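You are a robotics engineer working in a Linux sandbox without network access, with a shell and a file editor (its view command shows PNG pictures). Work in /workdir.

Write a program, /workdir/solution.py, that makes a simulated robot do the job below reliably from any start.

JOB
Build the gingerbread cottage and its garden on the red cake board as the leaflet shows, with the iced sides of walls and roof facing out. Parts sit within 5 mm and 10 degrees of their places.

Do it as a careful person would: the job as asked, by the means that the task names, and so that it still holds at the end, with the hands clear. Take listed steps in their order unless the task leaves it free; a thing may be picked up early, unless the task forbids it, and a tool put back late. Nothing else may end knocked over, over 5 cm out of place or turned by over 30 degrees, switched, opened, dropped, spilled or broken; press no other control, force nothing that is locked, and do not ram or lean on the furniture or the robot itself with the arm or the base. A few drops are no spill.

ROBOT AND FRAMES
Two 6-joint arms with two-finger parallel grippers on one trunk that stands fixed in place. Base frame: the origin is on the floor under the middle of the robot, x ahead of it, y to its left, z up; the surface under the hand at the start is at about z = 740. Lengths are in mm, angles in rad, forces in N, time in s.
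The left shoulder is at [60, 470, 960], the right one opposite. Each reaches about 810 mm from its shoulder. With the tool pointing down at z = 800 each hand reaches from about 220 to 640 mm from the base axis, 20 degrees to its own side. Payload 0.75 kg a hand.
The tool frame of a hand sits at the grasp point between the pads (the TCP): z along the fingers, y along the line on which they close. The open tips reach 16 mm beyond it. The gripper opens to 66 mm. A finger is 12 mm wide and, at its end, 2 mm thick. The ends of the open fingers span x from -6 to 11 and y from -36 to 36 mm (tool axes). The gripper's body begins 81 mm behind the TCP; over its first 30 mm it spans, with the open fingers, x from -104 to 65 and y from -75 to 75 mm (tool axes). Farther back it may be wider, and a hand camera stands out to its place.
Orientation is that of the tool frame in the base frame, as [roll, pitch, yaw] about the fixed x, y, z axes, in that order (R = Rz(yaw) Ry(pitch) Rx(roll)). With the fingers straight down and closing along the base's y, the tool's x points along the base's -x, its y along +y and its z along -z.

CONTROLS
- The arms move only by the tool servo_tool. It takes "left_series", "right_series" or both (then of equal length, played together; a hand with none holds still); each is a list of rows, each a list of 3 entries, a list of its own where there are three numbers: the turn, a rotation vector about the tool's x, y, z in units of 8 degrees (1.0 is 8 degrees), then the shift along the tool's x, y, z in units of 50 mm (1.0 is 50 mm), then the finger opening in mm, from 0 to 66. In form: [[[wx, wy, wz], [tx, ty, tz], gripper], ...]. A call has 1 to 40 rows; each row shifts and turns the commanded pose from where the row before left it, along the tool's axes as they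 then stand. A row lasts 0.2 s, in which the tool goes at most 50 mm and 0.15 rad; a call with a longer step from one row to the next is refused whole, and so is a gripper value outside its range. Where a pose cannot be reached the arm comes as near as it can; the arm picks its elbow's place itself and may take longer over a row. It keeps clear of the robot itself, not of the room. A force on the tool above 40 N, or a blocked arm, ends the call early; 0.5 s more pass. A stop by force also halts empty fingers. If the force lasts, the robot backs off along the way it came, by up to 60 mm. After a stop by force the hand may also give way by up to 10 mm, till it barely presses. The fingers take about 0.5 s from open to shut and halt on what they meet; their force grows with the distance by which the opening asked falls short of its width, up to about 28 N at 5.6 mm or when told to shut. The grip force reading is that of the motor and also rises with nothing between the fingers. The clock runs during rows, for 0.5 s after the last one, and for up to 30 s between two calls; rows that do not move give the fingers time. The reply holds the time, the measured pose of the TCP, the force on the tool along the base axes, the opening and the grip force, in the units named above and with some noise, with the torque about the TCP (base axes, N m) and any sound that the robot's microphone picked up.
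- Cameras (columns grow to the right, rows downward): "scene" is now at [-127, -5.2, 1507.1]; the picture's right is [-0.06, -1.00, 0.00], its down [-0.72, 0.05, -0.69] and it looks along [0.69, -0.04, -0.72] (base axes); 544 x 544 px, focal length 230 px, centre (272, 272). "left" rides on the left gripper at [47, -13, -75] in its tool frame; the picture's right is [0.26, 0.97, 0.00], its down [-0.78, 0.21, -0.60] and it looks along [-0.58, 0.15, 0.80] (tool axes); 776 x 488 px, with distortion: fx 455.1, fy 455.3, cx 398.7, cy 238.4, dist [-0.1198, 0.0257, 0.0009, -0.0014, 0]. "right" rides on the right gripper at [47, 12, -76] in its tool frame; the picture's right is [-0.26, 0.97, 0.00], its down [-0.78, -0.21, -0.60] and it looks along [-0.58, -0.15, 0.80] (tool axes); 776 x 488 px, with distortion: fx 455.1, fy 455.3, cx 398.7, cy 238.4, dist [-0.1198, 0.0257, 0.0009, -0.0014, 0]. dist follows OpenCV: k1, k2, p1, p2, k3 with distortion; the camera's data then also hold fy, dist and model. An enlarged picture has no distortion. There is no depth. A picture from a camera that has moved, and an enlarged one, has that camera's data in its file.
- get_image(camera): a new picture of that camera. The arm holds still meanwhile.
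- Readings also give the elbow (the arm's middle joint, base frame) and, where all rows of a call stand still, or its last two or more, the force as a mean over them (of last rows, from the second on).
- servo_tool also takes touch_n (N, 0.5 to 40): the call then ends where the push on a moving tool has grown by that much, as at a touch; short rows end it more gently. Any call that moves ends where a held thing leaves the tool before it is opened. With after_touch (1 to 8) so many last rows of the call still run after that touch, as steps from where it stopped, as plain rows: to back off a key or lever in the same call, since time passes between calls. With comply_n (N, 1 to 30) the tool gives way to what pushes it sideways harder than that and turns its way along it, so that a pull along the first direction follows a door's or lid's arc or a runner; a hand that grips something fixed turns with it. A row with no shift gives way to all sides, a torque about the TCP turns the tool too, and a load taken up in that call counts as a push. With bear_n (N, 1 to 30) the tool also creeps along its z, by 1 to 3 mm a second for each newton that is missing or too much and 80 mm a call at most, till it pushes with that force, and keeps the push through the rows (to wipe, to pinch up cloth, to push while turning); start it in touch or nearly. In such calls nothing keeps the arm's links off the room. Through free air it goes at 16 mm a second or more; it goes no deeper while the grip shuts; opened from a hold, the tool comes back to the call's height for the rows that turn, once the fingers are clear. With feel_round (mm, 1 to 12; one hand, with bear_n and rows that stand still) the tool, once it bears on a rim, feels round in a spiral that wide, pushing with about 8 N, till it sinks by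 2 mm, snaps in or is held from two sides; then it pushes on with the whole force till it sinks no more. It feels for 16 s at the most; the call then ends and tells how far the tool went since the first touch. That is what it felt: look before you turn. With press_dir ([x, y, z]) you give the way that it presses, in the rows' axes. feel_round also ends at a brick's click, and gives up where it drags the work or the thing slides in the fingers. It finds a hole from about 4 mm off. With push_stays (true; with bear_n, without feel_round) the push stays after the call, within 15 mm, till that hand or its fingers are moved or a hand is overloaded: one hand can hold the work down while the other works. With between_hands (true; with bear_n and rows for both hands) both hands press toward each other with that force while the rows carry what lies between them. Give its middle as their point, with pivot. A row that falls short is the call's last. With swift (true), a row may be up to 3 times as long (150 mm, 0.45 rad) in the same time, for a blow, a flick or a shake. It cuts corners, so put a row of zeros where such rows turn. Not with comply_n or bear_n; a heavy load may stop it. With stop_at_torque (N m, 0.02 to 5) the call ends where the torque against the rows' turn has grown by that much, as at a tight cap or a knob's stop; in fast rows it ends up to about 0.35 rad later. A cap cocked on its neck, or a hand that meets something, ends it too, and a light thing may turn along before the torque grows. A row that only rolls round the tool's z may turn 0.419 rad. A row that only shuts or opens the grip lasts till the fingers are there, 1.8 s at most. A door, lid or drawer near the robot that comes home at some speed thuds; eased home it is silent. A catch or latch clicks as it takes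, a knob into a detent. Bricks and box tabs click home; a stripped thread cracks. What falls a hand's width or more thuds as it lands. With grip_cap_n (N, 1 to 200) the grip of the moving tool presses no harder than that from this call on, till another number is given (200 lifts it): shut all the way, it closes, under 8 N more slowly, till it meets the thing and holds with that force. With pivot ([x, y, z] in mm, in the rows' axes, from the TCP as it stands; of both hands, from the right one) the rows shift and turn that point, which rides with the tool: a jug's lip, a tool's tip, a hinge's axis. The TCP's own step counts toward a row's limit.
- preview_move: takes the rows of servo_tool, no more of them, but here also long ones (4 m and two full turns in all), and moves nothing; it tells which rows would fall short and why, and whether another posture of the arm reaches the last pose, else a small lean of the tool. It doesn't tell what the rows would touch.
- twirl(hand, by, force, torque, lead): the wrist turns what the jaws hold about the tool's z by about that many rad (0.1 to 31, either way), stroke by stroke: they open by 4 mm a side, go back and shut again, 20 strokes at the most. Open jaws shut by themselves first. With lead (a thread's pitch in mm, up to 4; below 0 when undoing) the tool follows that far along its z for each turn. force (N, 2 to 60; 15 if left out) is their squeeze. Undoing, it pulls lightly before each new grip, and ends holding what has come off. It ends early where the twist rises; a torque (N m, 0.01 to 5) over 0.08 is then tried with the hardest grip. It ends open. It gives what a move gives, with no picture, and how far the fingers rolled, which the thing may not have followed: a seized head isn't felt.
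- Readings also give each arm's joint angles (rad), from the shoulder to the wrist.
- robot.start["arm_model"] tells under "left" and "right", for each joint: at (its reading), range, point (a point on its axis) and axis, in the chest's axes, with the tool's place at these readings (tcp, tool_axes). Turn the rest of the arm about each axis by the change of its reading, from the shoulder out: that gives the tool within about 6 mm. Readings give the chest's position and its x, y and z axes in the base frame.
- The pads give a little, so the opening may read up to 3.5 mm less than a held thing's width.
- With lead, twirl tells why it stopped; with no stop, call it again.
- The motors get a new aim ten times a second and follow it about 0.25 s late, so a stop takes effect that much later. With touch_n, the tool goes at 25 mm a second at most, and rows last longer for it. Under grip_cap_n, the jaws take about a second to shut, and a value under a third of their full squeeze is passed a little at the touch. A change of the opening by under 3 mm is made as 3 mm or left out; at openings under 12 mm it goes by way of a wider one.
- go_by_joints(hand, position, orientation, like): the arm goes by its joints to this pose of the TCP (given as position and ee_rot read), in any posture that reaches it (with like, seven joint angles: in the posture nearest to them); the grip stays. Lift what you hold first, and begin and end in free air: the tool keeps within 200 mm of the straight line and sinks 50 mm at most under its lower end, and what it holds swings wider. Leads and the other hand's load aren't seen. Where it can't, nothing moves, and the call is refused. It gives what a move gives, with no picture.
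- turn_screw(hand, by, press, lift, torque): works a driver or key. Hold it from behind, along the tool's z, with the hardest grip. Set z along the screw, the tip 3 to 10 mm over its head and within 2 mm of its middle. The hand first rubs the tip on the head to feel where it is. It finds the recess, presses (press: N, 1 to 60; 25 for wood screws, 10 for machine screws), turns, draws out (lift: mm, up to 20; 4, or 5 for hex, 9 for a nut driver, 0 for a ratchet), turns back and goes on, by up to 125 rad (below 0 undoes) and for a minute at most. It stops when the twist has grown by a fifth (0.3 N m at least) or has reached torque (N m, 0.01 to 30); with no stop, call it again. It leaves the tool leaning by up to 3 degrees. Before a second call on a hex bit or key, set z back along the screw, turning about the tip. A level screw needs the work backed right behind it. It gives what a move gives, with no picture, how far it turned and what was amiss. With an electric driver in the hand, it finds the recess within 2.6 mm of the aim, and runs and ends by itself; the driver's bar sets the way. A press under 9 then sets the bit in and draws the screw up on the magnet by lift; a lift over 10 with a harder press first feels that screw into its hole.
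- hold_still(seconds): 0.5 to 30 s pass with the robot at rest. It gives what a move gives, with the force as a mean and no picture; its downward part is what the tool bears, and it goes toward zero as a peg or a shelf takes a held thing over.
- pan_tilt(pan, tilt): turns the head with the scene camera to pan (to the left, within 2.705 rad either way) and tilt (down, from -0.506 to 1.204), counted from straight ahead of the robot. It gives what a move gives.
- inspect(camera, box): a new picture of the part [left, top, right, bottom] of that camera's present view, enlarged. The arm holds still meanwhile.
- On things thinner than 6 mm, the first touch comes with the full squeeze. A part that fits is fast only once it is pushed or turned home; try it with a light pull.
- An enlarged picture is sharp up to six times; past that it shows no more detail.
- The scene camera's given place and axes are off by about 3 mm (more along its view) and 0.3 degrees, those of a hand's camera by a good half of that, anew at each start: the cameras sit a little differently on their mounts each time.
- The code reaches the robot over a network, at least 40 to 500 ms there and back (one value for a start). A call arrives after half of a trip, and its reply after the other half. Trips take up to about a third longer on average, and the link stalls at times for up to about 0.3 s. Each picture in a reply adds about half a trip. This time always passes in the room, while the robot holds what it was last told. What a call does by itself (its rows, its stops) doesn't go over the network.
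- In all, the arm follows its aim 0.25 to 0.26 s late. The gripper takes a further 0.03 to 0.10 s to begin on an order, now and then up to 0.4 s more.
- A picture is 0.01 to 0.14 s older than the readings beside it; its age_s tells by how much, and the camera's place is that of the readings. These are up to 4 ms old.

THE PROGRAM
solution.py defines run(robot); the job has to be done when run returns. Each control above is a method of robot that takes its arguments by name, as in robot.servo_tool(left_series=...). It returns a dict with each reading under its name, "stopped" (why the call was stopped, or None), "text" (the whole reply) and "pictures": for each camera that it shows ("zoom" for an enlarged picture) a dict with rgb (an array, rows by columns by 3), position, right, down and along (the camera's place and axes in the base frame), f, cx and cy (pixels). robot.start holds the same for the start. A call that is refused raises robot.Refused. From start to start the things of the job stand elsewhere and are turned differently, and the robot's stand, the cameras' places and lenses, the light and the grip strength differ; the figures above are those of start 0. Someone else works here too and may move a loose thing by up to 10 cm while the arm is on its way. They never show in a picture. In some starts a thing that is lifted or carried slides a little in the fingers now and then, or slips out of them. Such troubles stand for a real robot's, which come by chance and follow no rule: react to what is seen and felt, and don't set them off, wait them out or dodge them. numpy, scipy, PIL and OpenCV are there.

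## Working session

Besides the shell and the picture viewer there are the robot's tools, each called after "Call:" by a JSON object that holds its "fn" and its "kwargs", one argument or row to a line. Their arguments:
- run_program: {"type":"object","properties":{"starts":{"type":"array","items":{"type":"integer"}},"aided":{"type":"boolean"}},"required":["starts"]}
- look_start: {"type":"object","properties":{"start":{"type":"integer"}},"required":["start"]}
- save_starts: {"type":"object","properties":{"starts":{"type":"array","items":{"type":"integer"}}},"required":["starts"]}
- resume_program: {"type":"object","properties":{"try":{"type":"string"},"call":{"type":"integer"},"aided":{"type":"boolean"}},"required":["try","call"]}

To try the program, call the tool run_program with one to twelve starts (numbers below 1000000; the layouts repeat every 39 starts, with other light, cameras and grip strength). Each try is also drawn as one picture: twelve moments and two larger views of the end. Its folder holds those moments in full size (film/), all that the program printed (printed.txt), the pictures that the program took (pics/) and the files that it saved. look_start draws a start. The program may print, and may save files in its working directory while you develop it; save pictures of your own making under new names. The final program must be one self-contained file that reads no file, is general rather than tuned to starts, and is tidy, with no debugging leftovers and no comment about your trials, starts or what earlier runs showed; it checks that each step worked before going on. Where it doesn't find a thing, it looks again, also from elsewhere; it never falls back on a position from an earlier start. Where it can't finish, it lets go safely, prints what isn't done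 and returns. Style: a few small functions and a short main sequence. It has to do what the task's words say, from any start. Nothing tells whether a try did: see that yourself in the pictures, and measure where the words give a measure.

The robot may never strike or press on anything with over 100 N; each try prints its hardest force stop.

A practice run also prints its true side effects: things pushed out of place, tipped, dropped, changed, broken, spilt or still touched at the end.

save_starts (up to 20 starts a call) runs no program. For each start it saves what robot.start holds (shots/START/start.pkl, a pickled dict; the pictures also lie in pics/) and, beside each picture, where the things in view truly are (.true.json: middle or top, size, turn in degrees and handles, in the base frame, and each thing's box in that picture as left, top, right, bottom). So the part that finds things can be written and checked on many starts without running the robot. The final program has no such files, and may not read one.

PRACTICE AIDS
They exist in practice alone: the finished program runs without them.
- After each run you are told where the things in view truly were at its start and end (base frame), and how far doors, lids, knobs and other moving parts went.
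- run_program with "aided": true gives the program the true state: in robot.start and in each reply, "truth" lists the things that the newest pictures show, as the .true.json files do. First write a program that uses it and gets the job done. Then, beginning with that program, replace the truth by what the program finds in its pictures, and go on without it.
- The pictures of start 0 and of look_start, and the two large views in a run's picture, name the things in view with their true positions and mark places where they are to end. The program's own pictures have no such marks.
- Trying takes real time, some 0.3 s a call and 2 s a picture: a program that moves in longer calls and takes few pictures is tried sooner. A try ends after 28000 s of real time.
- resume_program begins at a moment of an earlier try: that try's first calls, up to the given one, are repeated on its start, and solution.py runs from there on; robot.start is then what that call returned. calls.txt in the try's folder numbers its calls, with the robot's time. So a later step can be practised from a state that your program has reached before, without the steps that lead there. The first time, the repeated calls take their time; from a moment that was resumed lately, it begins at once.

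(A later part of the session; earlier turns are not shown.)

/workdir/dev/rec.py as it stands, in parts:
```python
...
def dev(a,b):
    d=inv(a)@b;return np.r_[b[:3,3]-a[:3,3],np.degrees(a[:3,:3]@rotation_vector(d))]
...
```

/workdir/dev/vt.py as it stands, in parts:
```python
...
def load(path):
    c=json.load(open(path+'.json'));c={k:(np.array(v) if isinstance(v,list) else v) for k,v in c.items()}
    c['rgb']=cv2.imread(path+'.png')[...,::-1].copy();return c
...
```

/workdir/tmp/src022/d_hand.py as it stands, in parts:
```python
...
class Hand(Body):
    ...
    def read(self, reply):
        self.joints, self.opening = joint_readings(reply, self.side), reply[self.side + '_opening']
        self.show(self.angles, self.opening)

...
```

View /workdir/tmp/a.png

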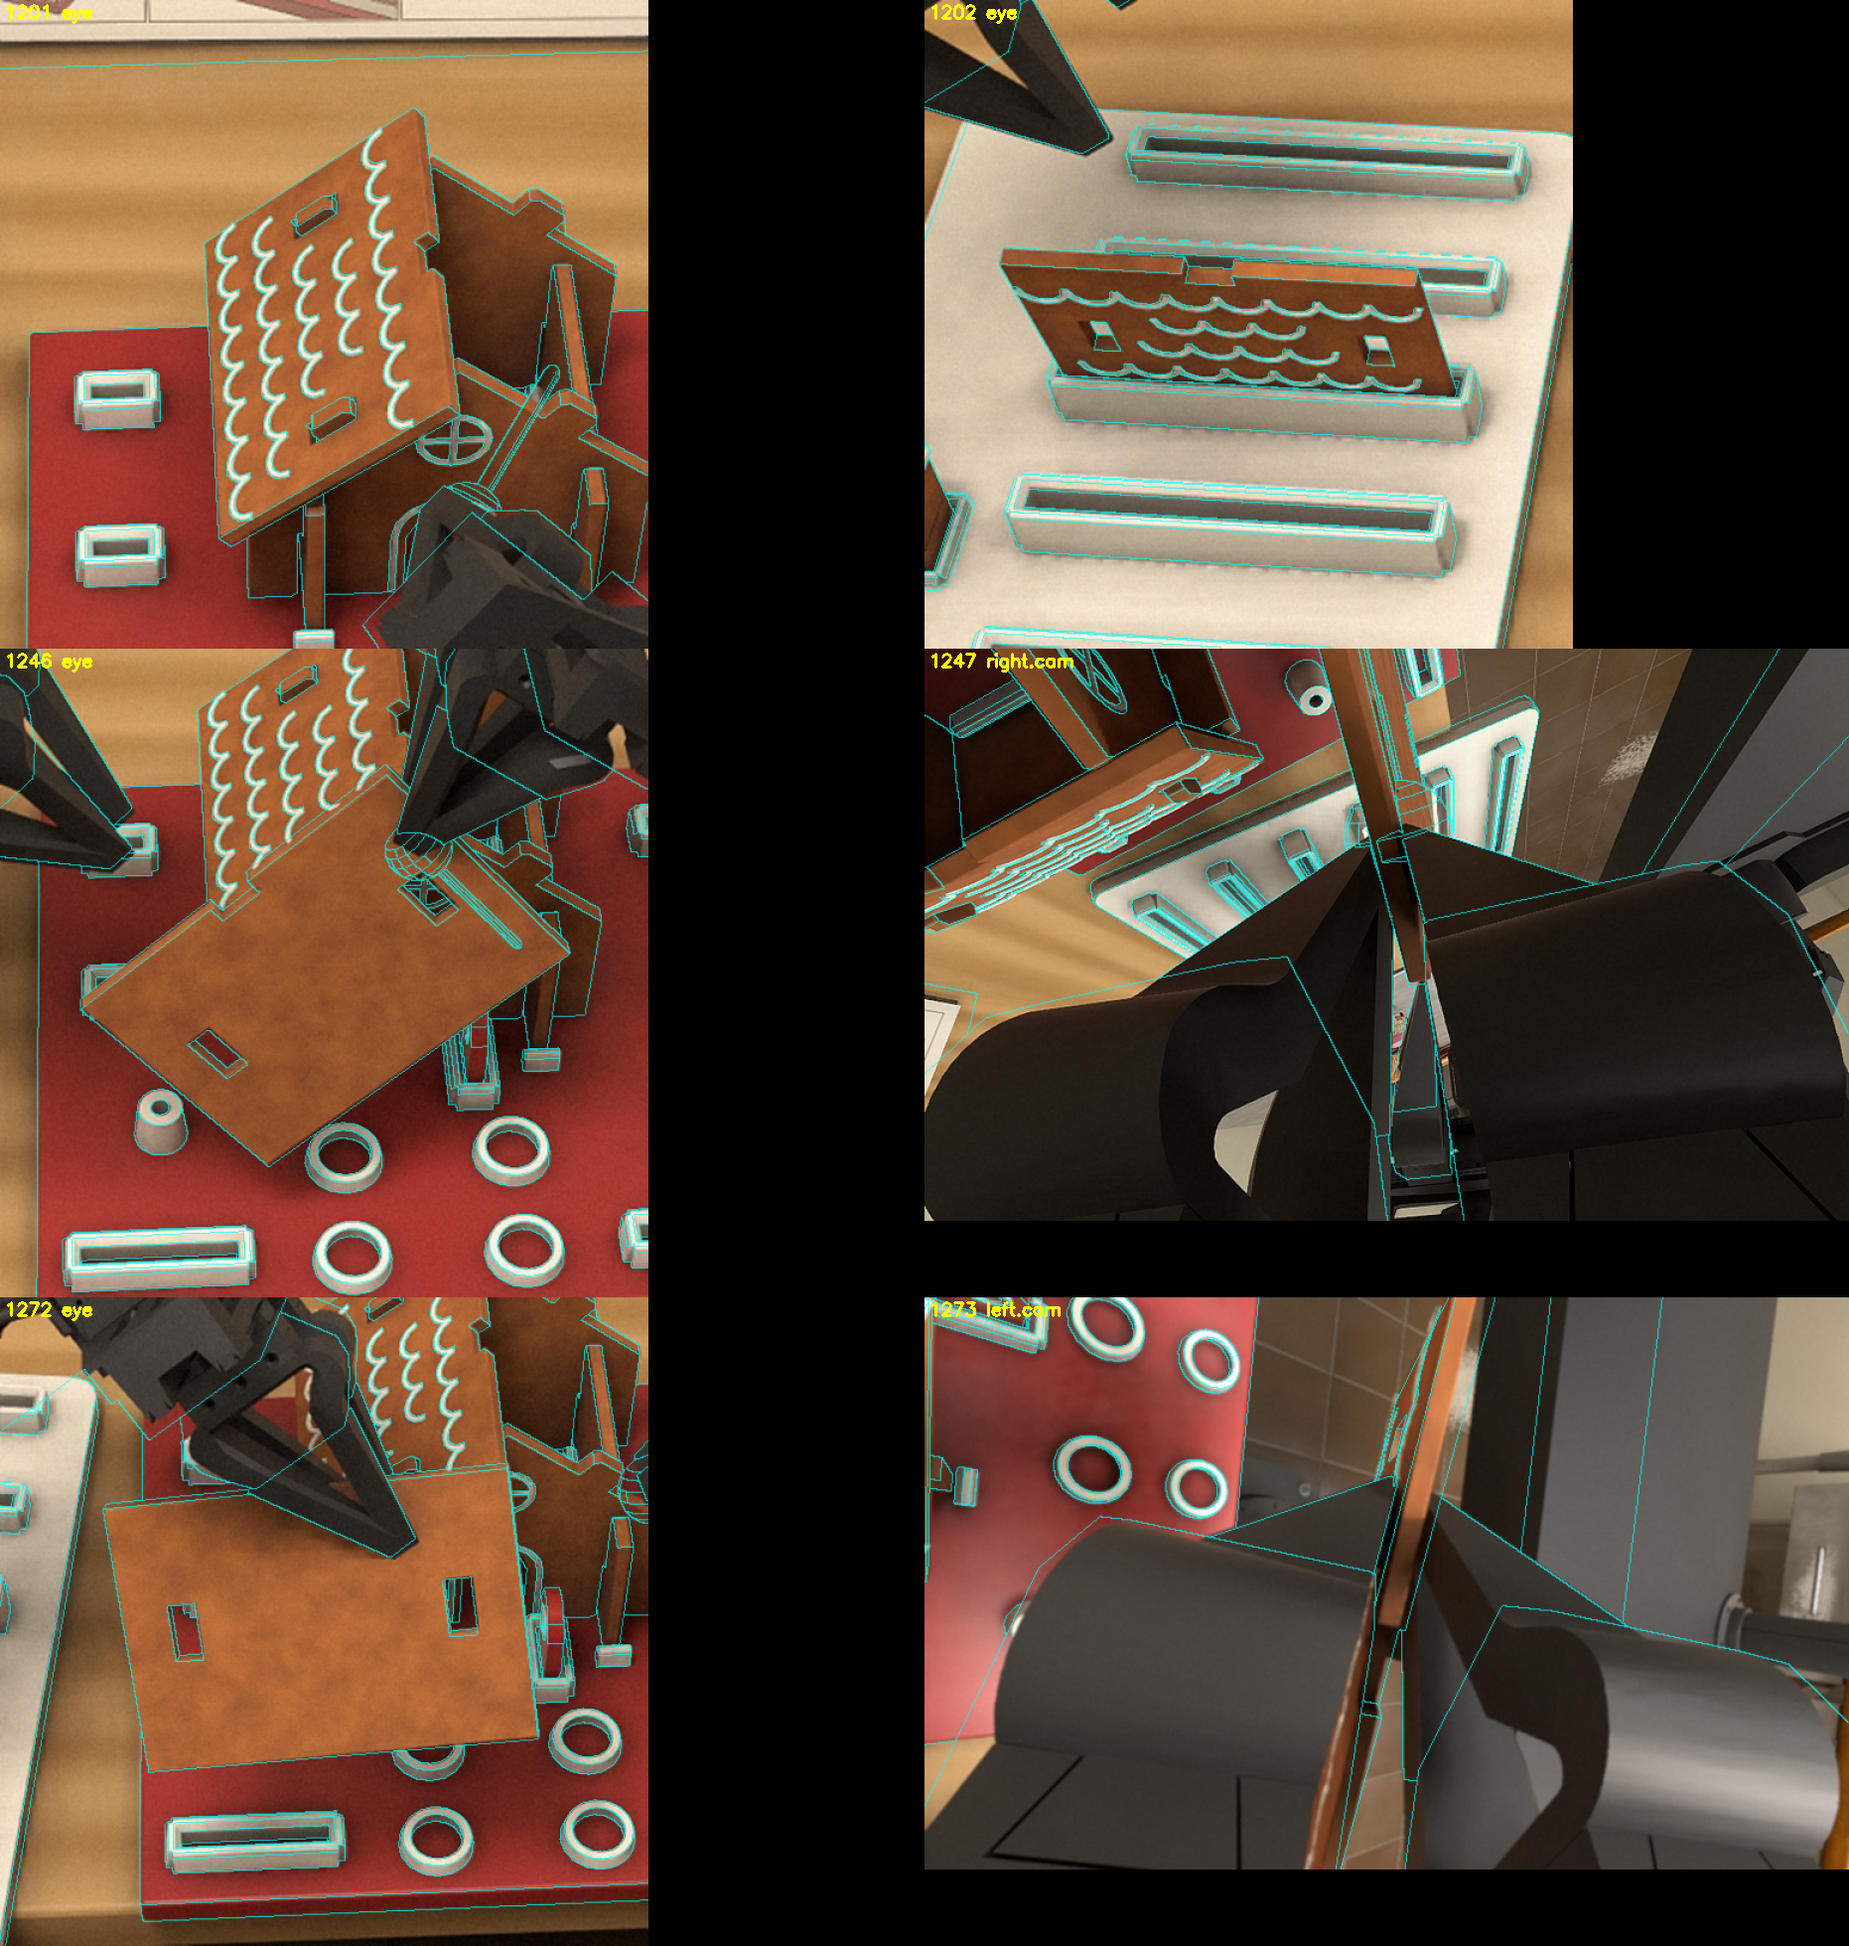

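```bash
cd /workdir; cat dev/tip.py | head -30; cat > dev/dips.py <<'E'
import re,glob,sys
for d in sorted(glob.glob('/workdir/runs/02[0-9]*')):
    L=open(d+'/dev.log').read().split('\n');on=False;M=[];out=[]
    for l in L:
        if 'ease_in lollipop' in l and 'SETBACK' not in l: on=True;M=[];out.append('|')
        elif on and ('let_go' in l or 'SETBACK' in l): on=False
        elif on and (m:=re.match(r'\[(\d+) .*misfit h (\S+) max \S+ aside (\S+)',l)):
            M.append((int(m[1]),float(m[2]),float(m[3])))
            if len(M)>=3 and M[-2]==M[-3] and M[-1][0]==M[-2][0]+4 and M[-1][1]>M[-2][1]+1 and M[-2][1]<9.6 and M[-1][1]>8:
                out.append(f"{M[-1][0]}:{M[-2][2]}>{M[-1][2]}{'OK' if M[-1][1]<15.3 else 'x'}({M[-1][1]})")
    print(d[-11:],' '.join(out))
E
python dev/dips.py
```

```text
# tip.py RUN post|refit cols half n[:views]: crops round the foot of the subject
from rec import *
ims=[];labs=[];half=float(sys.argv[3]);S=int(os.environ.get('S',190));R=None
for a in sys.argv[4:]:
    if a[0]=='@': R=Run(a[1:]);continue
    n,_,sel=a.partition(':');r=R.fit(int(n))
    if sys.argv[1]=='refit': V,f=R.refit(r)
    else: set_state(R.B,r[sys.argv[1]]);V=R.views(r)
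    body=R.N[r['subject']];c0=body.pose[:3,3]
    for i,(v,(c,k)) in enumerate(zip(V,r['views'])):
        if sel and str(i) not in sel: continue
        u=v.pixels(c0);h=half*v.focal/apply(inv(v.camera.pose),c0)[2]
        for z,im in ((1,v.rgb[...,::-1].copy()),(3,overlay(v,R.B.bodies(),3))):
            s=S/2/h/z;ims.append(cv2.warpAffine(im,np.array([[s,0,S/2-s*z*u[0]+(s*z-1)/2*(z==1)],[0,s,S/2-s*z*u[1]+(s*z-1)/2*(z==1)]]),(S,S),flags=cv2.INTER_CUBIC));labs.append(f'{k} {c[:5]}' if z==1 else '')
montage(ims,int(sys.argv[2]),'/workdir/tmp/a.png',labs)
/020_start0 | 115:0.3>0.4OK(10.6) | 985:0.6>1.5OK(13.1) | 1052:0.1>1.6OK(11.5)
020_start10 | 879:0.5>1.4OK(11.7) | | 1013:1.3>0.4OK(13.6)
020_start16 | 1046:0.5>1.6OK(12.0) | 1101:0.2>1.9OK(12.1)
020_start21 
020_start24 | 1009:0.4>0.8OK(15.2) 1030:0.5>1.3OK(15.2) 1053:0.7>2.4x(15.5) | 1081:0.6>1.6OK(12.6) | 1131:0.5>1.4x(15.3) 1163:0.5>1.1OK(11.5) | 1238:0.1>2.1x(15.5) 1271:0.7>1.6x(15.5) 1302:3.1>1.8OK(13.8)
020_start25 | | 1062:0.7>0.8OK(11.4)
020_start26 | 907:0.4>0.4x(15.7) 923:0.5>1.1OK(14.6) | 983:0.0>1.2OK(13.6)
020_start29 | 1013:0.6>0.5x(15.5) 1032:0.7>1.0x(15.4) 1046:0.4>2.3OK(12.5) | | 1178:1.0>1.9x(15.6) 1213:1.9>1.1x(15.7) 1247:2.8>2.5x(15.7) | 1271:0.3>1.8OK(12.7)
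/020_start3 | | 1030:0.1>1.6OK(11.9) | 1108:0.5>2.2OK(9.7)
020_start34 | 272:0.3>1.4OK(10.6) | 1368:0.4>1.5OK(12.0) | 1448:1.9>2.6OK(15.2) 1479:2.4>0.2OK(13.2)
/020_start5 | 997:0.6>1.1OK(12.4) | | 1120:0.1>1.4OK(12.1)
/020_start7 | 130:0.3>1.3OK(11.4) | 1041:0.6>1.5OK(15.1) 1090:0.8>0.9OK(15.2) 1140:2.0>1.4OK(11.3) | 1196:0.4>1.4x(16.5) 1213:0.4>1.7OK(10.3)
/021_start0 | 108:0.7>1.9OK(14.1) | 389:0.5>1.3OK(11.8) | 454:0.5>1.3OK(11.8)
021_start10 | 371:0.5>2.0x(15.5) 400:0.6>1.8OK(8.9) | | 502:0.6>0.8OK(9.5)
021_start16 | 276:0.5>1.0OK(11.1) | 325:0.2>1.3OK(11.9)
021_start21 | 348:0.5>1.3x(15.5) 375:0.3>0.3x(15.4) 414:1.8>0.8OK(8.9) | 484:0.6>1.3x(15.8) 504:0.5>1.4OK(10.9)
021_start24 | 307:0.5>0.6OK(11.7) | 367:0.7>1.5OK(10.2)
021_start25 | 268:0.2>0.9OK(12.2) | 328:0.1>0.8OK(13.6)
021_start26 | 358:0.5>1.7OK(11.4) | 415:0.5>0.4OK(12.2)
021_start29 | 381:0.3>1.0x(15.4) 397:0.5>1.9x(15.5) 422:0.1>0.6OK(11.8) | 483:0.5>1.2OK(11.8)
/021_start3 | | 321:0.5>1.8OK(12.1) | 389:0.3>1.0OK(12.6)
021_start30 | 133:2.5>1.9OK(9.6) | 423:0.7>1.5x(15.9) 436:0.6>1.6x(16.0) | 552:0.3>0.5OK(11.8) | 616:0.5>1.5OK(14.3)
021_start34 | | 154:0.3>1.0OK(12.2) | 556:0.8>1.1x(15.8) 602:0.6>3.4x(15.9) 632:0.7>2.3OK(8.8) | 691:0.7>1.1OK(11.9)
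/021_start9 | 327:0.2>1.1x(16.3) 345:0.4>1.3OK(12.4) | 409:0.6>1.9OK(11.2)
022_start40 | | 154:0.7>1.3x(16.1) 168:0.6>1.2x(16.2) 184:0.5>1.9x(16.3) | | 331:0.6>1.9x(16.6) 347:0.5>2.0x(16.6) 366:0.5>1.8x(16.8) | | 504:0.4>1.1x(16.1) 520:0.2>2.6x(16.2) 549:0.5>1.3x(16.1)
022_start45 | 1028:0.4>1.0OK(14.4) | 1088:0.4>2.3x(15.7) 1109:0.7>1.0OK(11.6)
022_start47 | 909:0.4>1.5OK(12.0) | 979:0.4>0.9OK(11.8)
022_start49 | 871:0.1>1.7OK(10.7) | | 992:0.3>1.1OK(12.6)
022_start53 | 1065:0.3>3.1OK(10.6) 1082:0.6>1.2OK(15.2) 1121:0.2>0.7OK(14.9) | 1215:0.5>1.6x(15.7) 1233:0.3>2.0x(15.9) 1248:0.4>0.8OK(12.1)
022_start60 
022_start65 | 908:0.7>1.2x(15.4) 925:0.6>0.7x(15.5) 940:0.6>1.5x(15.4) | 966:0.6>0.6OK(14.0) | 1013:0.5>1.2OK(13.8)
022_start71 | 992:0.5>0.5x(15.7) 1012:0.4>1.0x(15.6) 1033:0.6>0.9x(15.7) | 1064:0.4>1.6OK(11.1) | 1113:0.5>1.6x(15.5) 1146:0.6>0.9OK(11.6) |
022_start72 | 1222:0.4>1.7OK(11.4) | 1286:0.7>1.0x(15.5) 1303:0.2>2.0OK(12.0)
022_start73 | | 151:0.5>0.2OK(11.7) | 1215:2.8>1.6x(15.6) 1238:0.6>1.5x(15.4) 1257:0.2>1.5x(15.5) | 1286:0.2>0.4OK(12.0) | 1346:0.3>1.2OK(12.5)
022_start75 | 1019:0.2>1.2OK(10.8) | 1081:0.3>1.4OK(11.4)
022_start77 | | 876:0.2>0.9OK(13.2) | 942:0.4>1.4OK(11.1)
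```

```bash
cd /workdir/dev; S=200 python tip.py post 6 22 @022_start71 988 992 1008 1012 @022_start65 904 908 921 925
```

```text
(no output)
```

View /workdir/tmp/a.png

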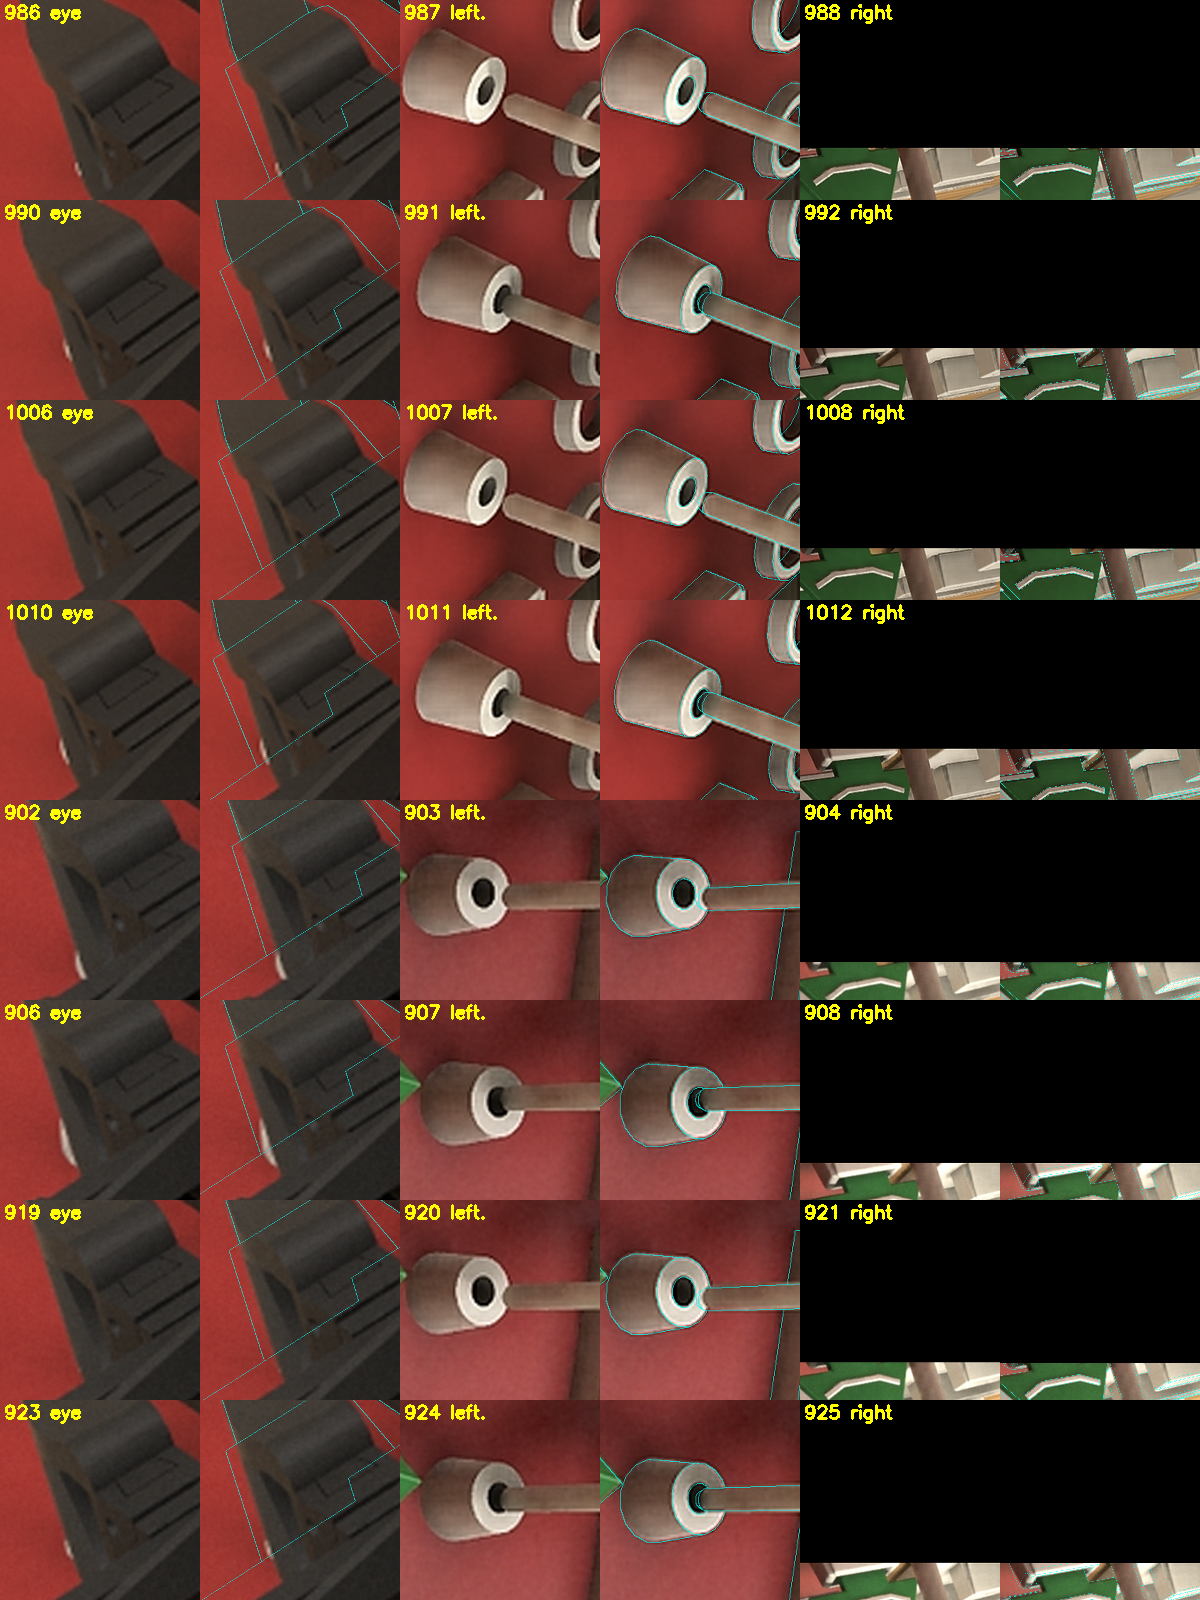

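```bash
cd /workdir; grep -n "def lollipop_shape" -A14 src/b_shapes.py; grep -n "c_h\|tc_h\|^PLATE\|^TABLE\|PLATE *=" src/*.py; python - <<'E'
import pickle
L=pickle.load(open('dev/layouts.pkl','rb'))
for n in (7,9,24,30,2):
    for t in L[n]['truth']:
        if 'lolli' in t['name'] or n==2: print(n,t)
E
cat runs/022_start53/printed.txt | head
```

```text
226:def lollipop_shape():
227-    heights = np.array([-10.2, -9, -p('b2', 7.4), -p('b1', 5), -1.8, 1.8, p('b1', 5), p('b2', 7.4), 9, 10.2]) / 10.4
228-    rings = circles(np.column_stack([np.sqrt(1 - heights ** 2), heights]) * p('ballr', 10.4) + (0, p('ballz', 52.5)))
229-    ball = [(loops, WHITE if k // 16 in (2, 6) else PINK) for k, (loops, _) in enumerate(loft(rings, PINK))]
230-    return Shape(ball + loft(circles([(0.8, 0), (2, 1), (2.5, 2.5), (2.5, 43)]), WHITE))
231-
232-
233-def gumdrop_shape(colour):
234-    """Gumdrops are glossy and often in shadow, so only their hue tells where their edges are."""
235-    profile = [(8.1, 0), (8.7, 0.8), (8.5, 12.3), (6.6, 16.8), (3.3, 19.4), (0.5, 20.1)]
236-    return Shape(loft(circles(profile), colour), cues=(0, 0, 1))
237-
238-
239-ACROSS = turn(Z, -90)
240-HOUSE = shift(p('house', 45))
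src/a_geometry.py:18:TABLE = 740.0
src/a_geometry.py:19:PLATE = 12.0
src/b_shapes.py:264:                 + spread(LOLLIPOP_PLACES, collar(p('c0', 9.7), p('c1', 7.8), p('c2', 3.3), p('c2', 3.3), p('c_h', 16), 15))
src/b_shapes.py:277:                 + spread(TRAY_CONES, collar(p('tc0', 8), p('tc1', 6.5), 3.3, 3.3, p('tc_h', 16), 15))
7 {'name': 'lollipop', 'centre': [550.0, -206.0, 771.0], 'size': [22.0, 21.0, 63.0], 'yaw': 99.0, 'tilt': 0, 'foot_top_z': [740.0, 803.0], 'box': [307, 263, 312, 274]}
7 {'name': 'lollipop', 'centre': [539.0, -315.0, 759.0], 'size': [22.0, 21.0, 63.0], 'yaw': 6.0, 'tilt': 81, 'foot_top_z': [740.0, 779.0], 'box': [328, 268, 343, 273]}
9 {'name': 'lollipop', 'centre': [437.0, -146.0, 759.0], 'size': [22.0, 21.0, 63.0], 'yaw': -72.0, 'tilt': 81, 'foot_top_z': [740.0, 779.0], 'box': [324, 299, 334, 314]}
9 {'name': 'lollipop', 'centre': [578.0, -212.0, 771.0], 'size': [22.0, 21.0, 63.0], 'yaw': -63.0, 'tilt': 0, 'foot_top_z': [740.0, 803.0], 'box': [342, 266, 348, 277]}
24 {'name': 'lollipop', 'centre': [484.0, -283.0, 783.0], 'size': [22.0, 21.0, 63.0], 'yaw': -88.0, 'tilt': 0, 'foot_top_z': [752.0, 815.0], 'box': [341, 265, 347, 275]}
24 {'name': 'lollipop', 'centre': [610.0, -424.0, 759.0], 'size': [22.0, 21.0, 63.0], 'yaw': -120.0, 'tilt': 81, 'foot_top_z': [740.0, 779.0]}
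30 {'name': 'lollipop', 'centre': [503.0, -257.0, 771.0], 'size': [22.0, 21.0, 63.0], 'yaw': -116.0, 'tilt': 0, 'foot_top_z': [740.0, 803.0], 'box': [324, 304, 330, 316]}
30 {'name': 'lollipop', 'centre': [569.0, -394.0, 759.0], 'size': [22.0, 21.0, 63.0], 'yaw': -95.0, 'tilt': 81, 'foot_top_z': [740.0, 779.0], 'box': [355, 292, 361, 303]}
2 {'name': 'gingerbread side wall', 'centre': [344.0, 174.0, 785.0], 'size': [130.0, 6.0, 66.0], 'yaw': -87.0, 'tilt': 0, 'foot_top_z': [752.0, 818.0], 'box': [176, 297, 215, 314]}
2 {'name': 'gingerbread side wall', 'centre': [398.0, 177.0, 785.0], 'size': [130.0, 6.0, 66.0], 'yaw': -87.0, 'tilt': 0, 'foot_top_z': [752.0, 818.0], 'box': [176, 286, 214, 302]}
2 {'name': 'gingerbread door gable', 'centre': [559.0, 187.0, 807.0], 'size': [130.0, 6.0, 111.0], 'yaw': -87.0, 'tilt': 0, 'foot_top_z': [752.0, 863.0], 'box': [177, 253, 210, 267]}
2 {'name': 'gingerbread window gable', 'centre': [613.0, 190.0, 807.0], 'size': [130.0, 6.0, 111.0], 'yaw': -87.0, 'tilt': 0, 'foot_top_z': [752.0, 863.0], 'box': [177, 247, 210, 261]}
2 {'name': 'sugar door', 'centre': [362.0, 285.0, 773.0], 'size': [24.0, 6.0, 42.0], 'yaw': 3.0, 'tilt': 0, 'foot_top_z': [752.0, 794.0], 'box': [165, 304, 170, 313]}
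2 {'name': 'gingerbread roof panel', 'centre': [451.0, 180.0, 798.0], 'size': [130.0, 6.0, 92.0], 'yaw': -87.0, 'tilt': 0, 'foot_top_z': [752.0, 844.0], 'box': [174, 271, 213, 290]}
2 {'name': 'gingerbread roof panel', 'centre': [505.0, 184.0, 798.0], 'size': [130.0, 6.0, 92.0], 'yaw': -87.0, 'tilt': 0, 'foot_top_z': [752.0, 844.0], 'box': [174, 263, 211, 277]}
2 {'name': 'gingerbread chimney', 'centre': [437.0, 290.0, 771.0], 'size': [32.0, 26.0, 38.0], 'yaw': -87.0, 'tilt': 0, 'foot_top_z': [752.0, 790.0], 'box': [163, 287, 174, 299]}
2 {'name': 'tree cookie', 'centre': [538.0, -300.0, 788.0], 'size': [46.0, 6.0, 72.0], 'yaw': -89.0, 'tilt': 0, 'foot_top_z': [752.0, 824.0], 'box': [297, 246, 306, 256]}
2 {'name': 'tree cookie', 'centre': [540.0, -375.0, 788.0], 'size': [46.0, 6.0, 72.0], 'yaw': -89.0, 'tilt': 0, 'foot_top_z': [752.0, 824.0]}
2 {'name': 'tree cookie', 'centre': [541.0, -450.0, 788.0], 'size': [46.0, 6.0, 72.0], 'yaw': -89.0, 'tilt': 0, 'foot_top_z': [752.0, 824.0], 'box': [327, 243, 335, 251]}
2 {'name': 'lollipop', 'centre': [503.0, -302.0, 759.0], 'size': [22.0, 21.0, 63.0], 'yaw': 148.0, 'tilt': 81, 'foot_top_z': [740.0, 779.0], 'box': [297, 257, 310, 264]}
2 {'name': 'lollipop', 'centre': [496.0, -375.0, 759.0], 'size': [22.0, 21.0, 63.0], 'yaw': 146.0, 'tilt': 81, 'foot_top_z': [740.0, 779.0]}
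2 {'name': 'gingerbread fence', 'centre': [408.0, -328.0, 770.0], 'size': [54.0, 6.0, 37.0], 'yaw': -89.0, 'tilt': 0, 'foot_top_z': [752.0, 789.0], 'box': [310, 270, 323, 277]}
2 {'name': 'gingerbread fence', 'centre': [411.0, -428.0, 770.0], 'size': [54.0, 6.0, 37.0], 'yaw': -89.0, 'tilt': 0, 'foot_top_z': [752.0, 789.0], 'box': [331, 267, 344, 273]}
2 {'name': 'gumdrop', 'centre': [365.0, -323.0, 762.0], 'size': [18.0, 18.0, 20.0], 'yaw': -48.0, 'tilt': 0, 'foot_top_z': [752.0, 771.0]}
Setback: the lollipop is not to be found.
Setback: stopped in row 7 (right hand): the held thing left the tool; the commanded pose is now the measured one.
All parts are in their places.
```

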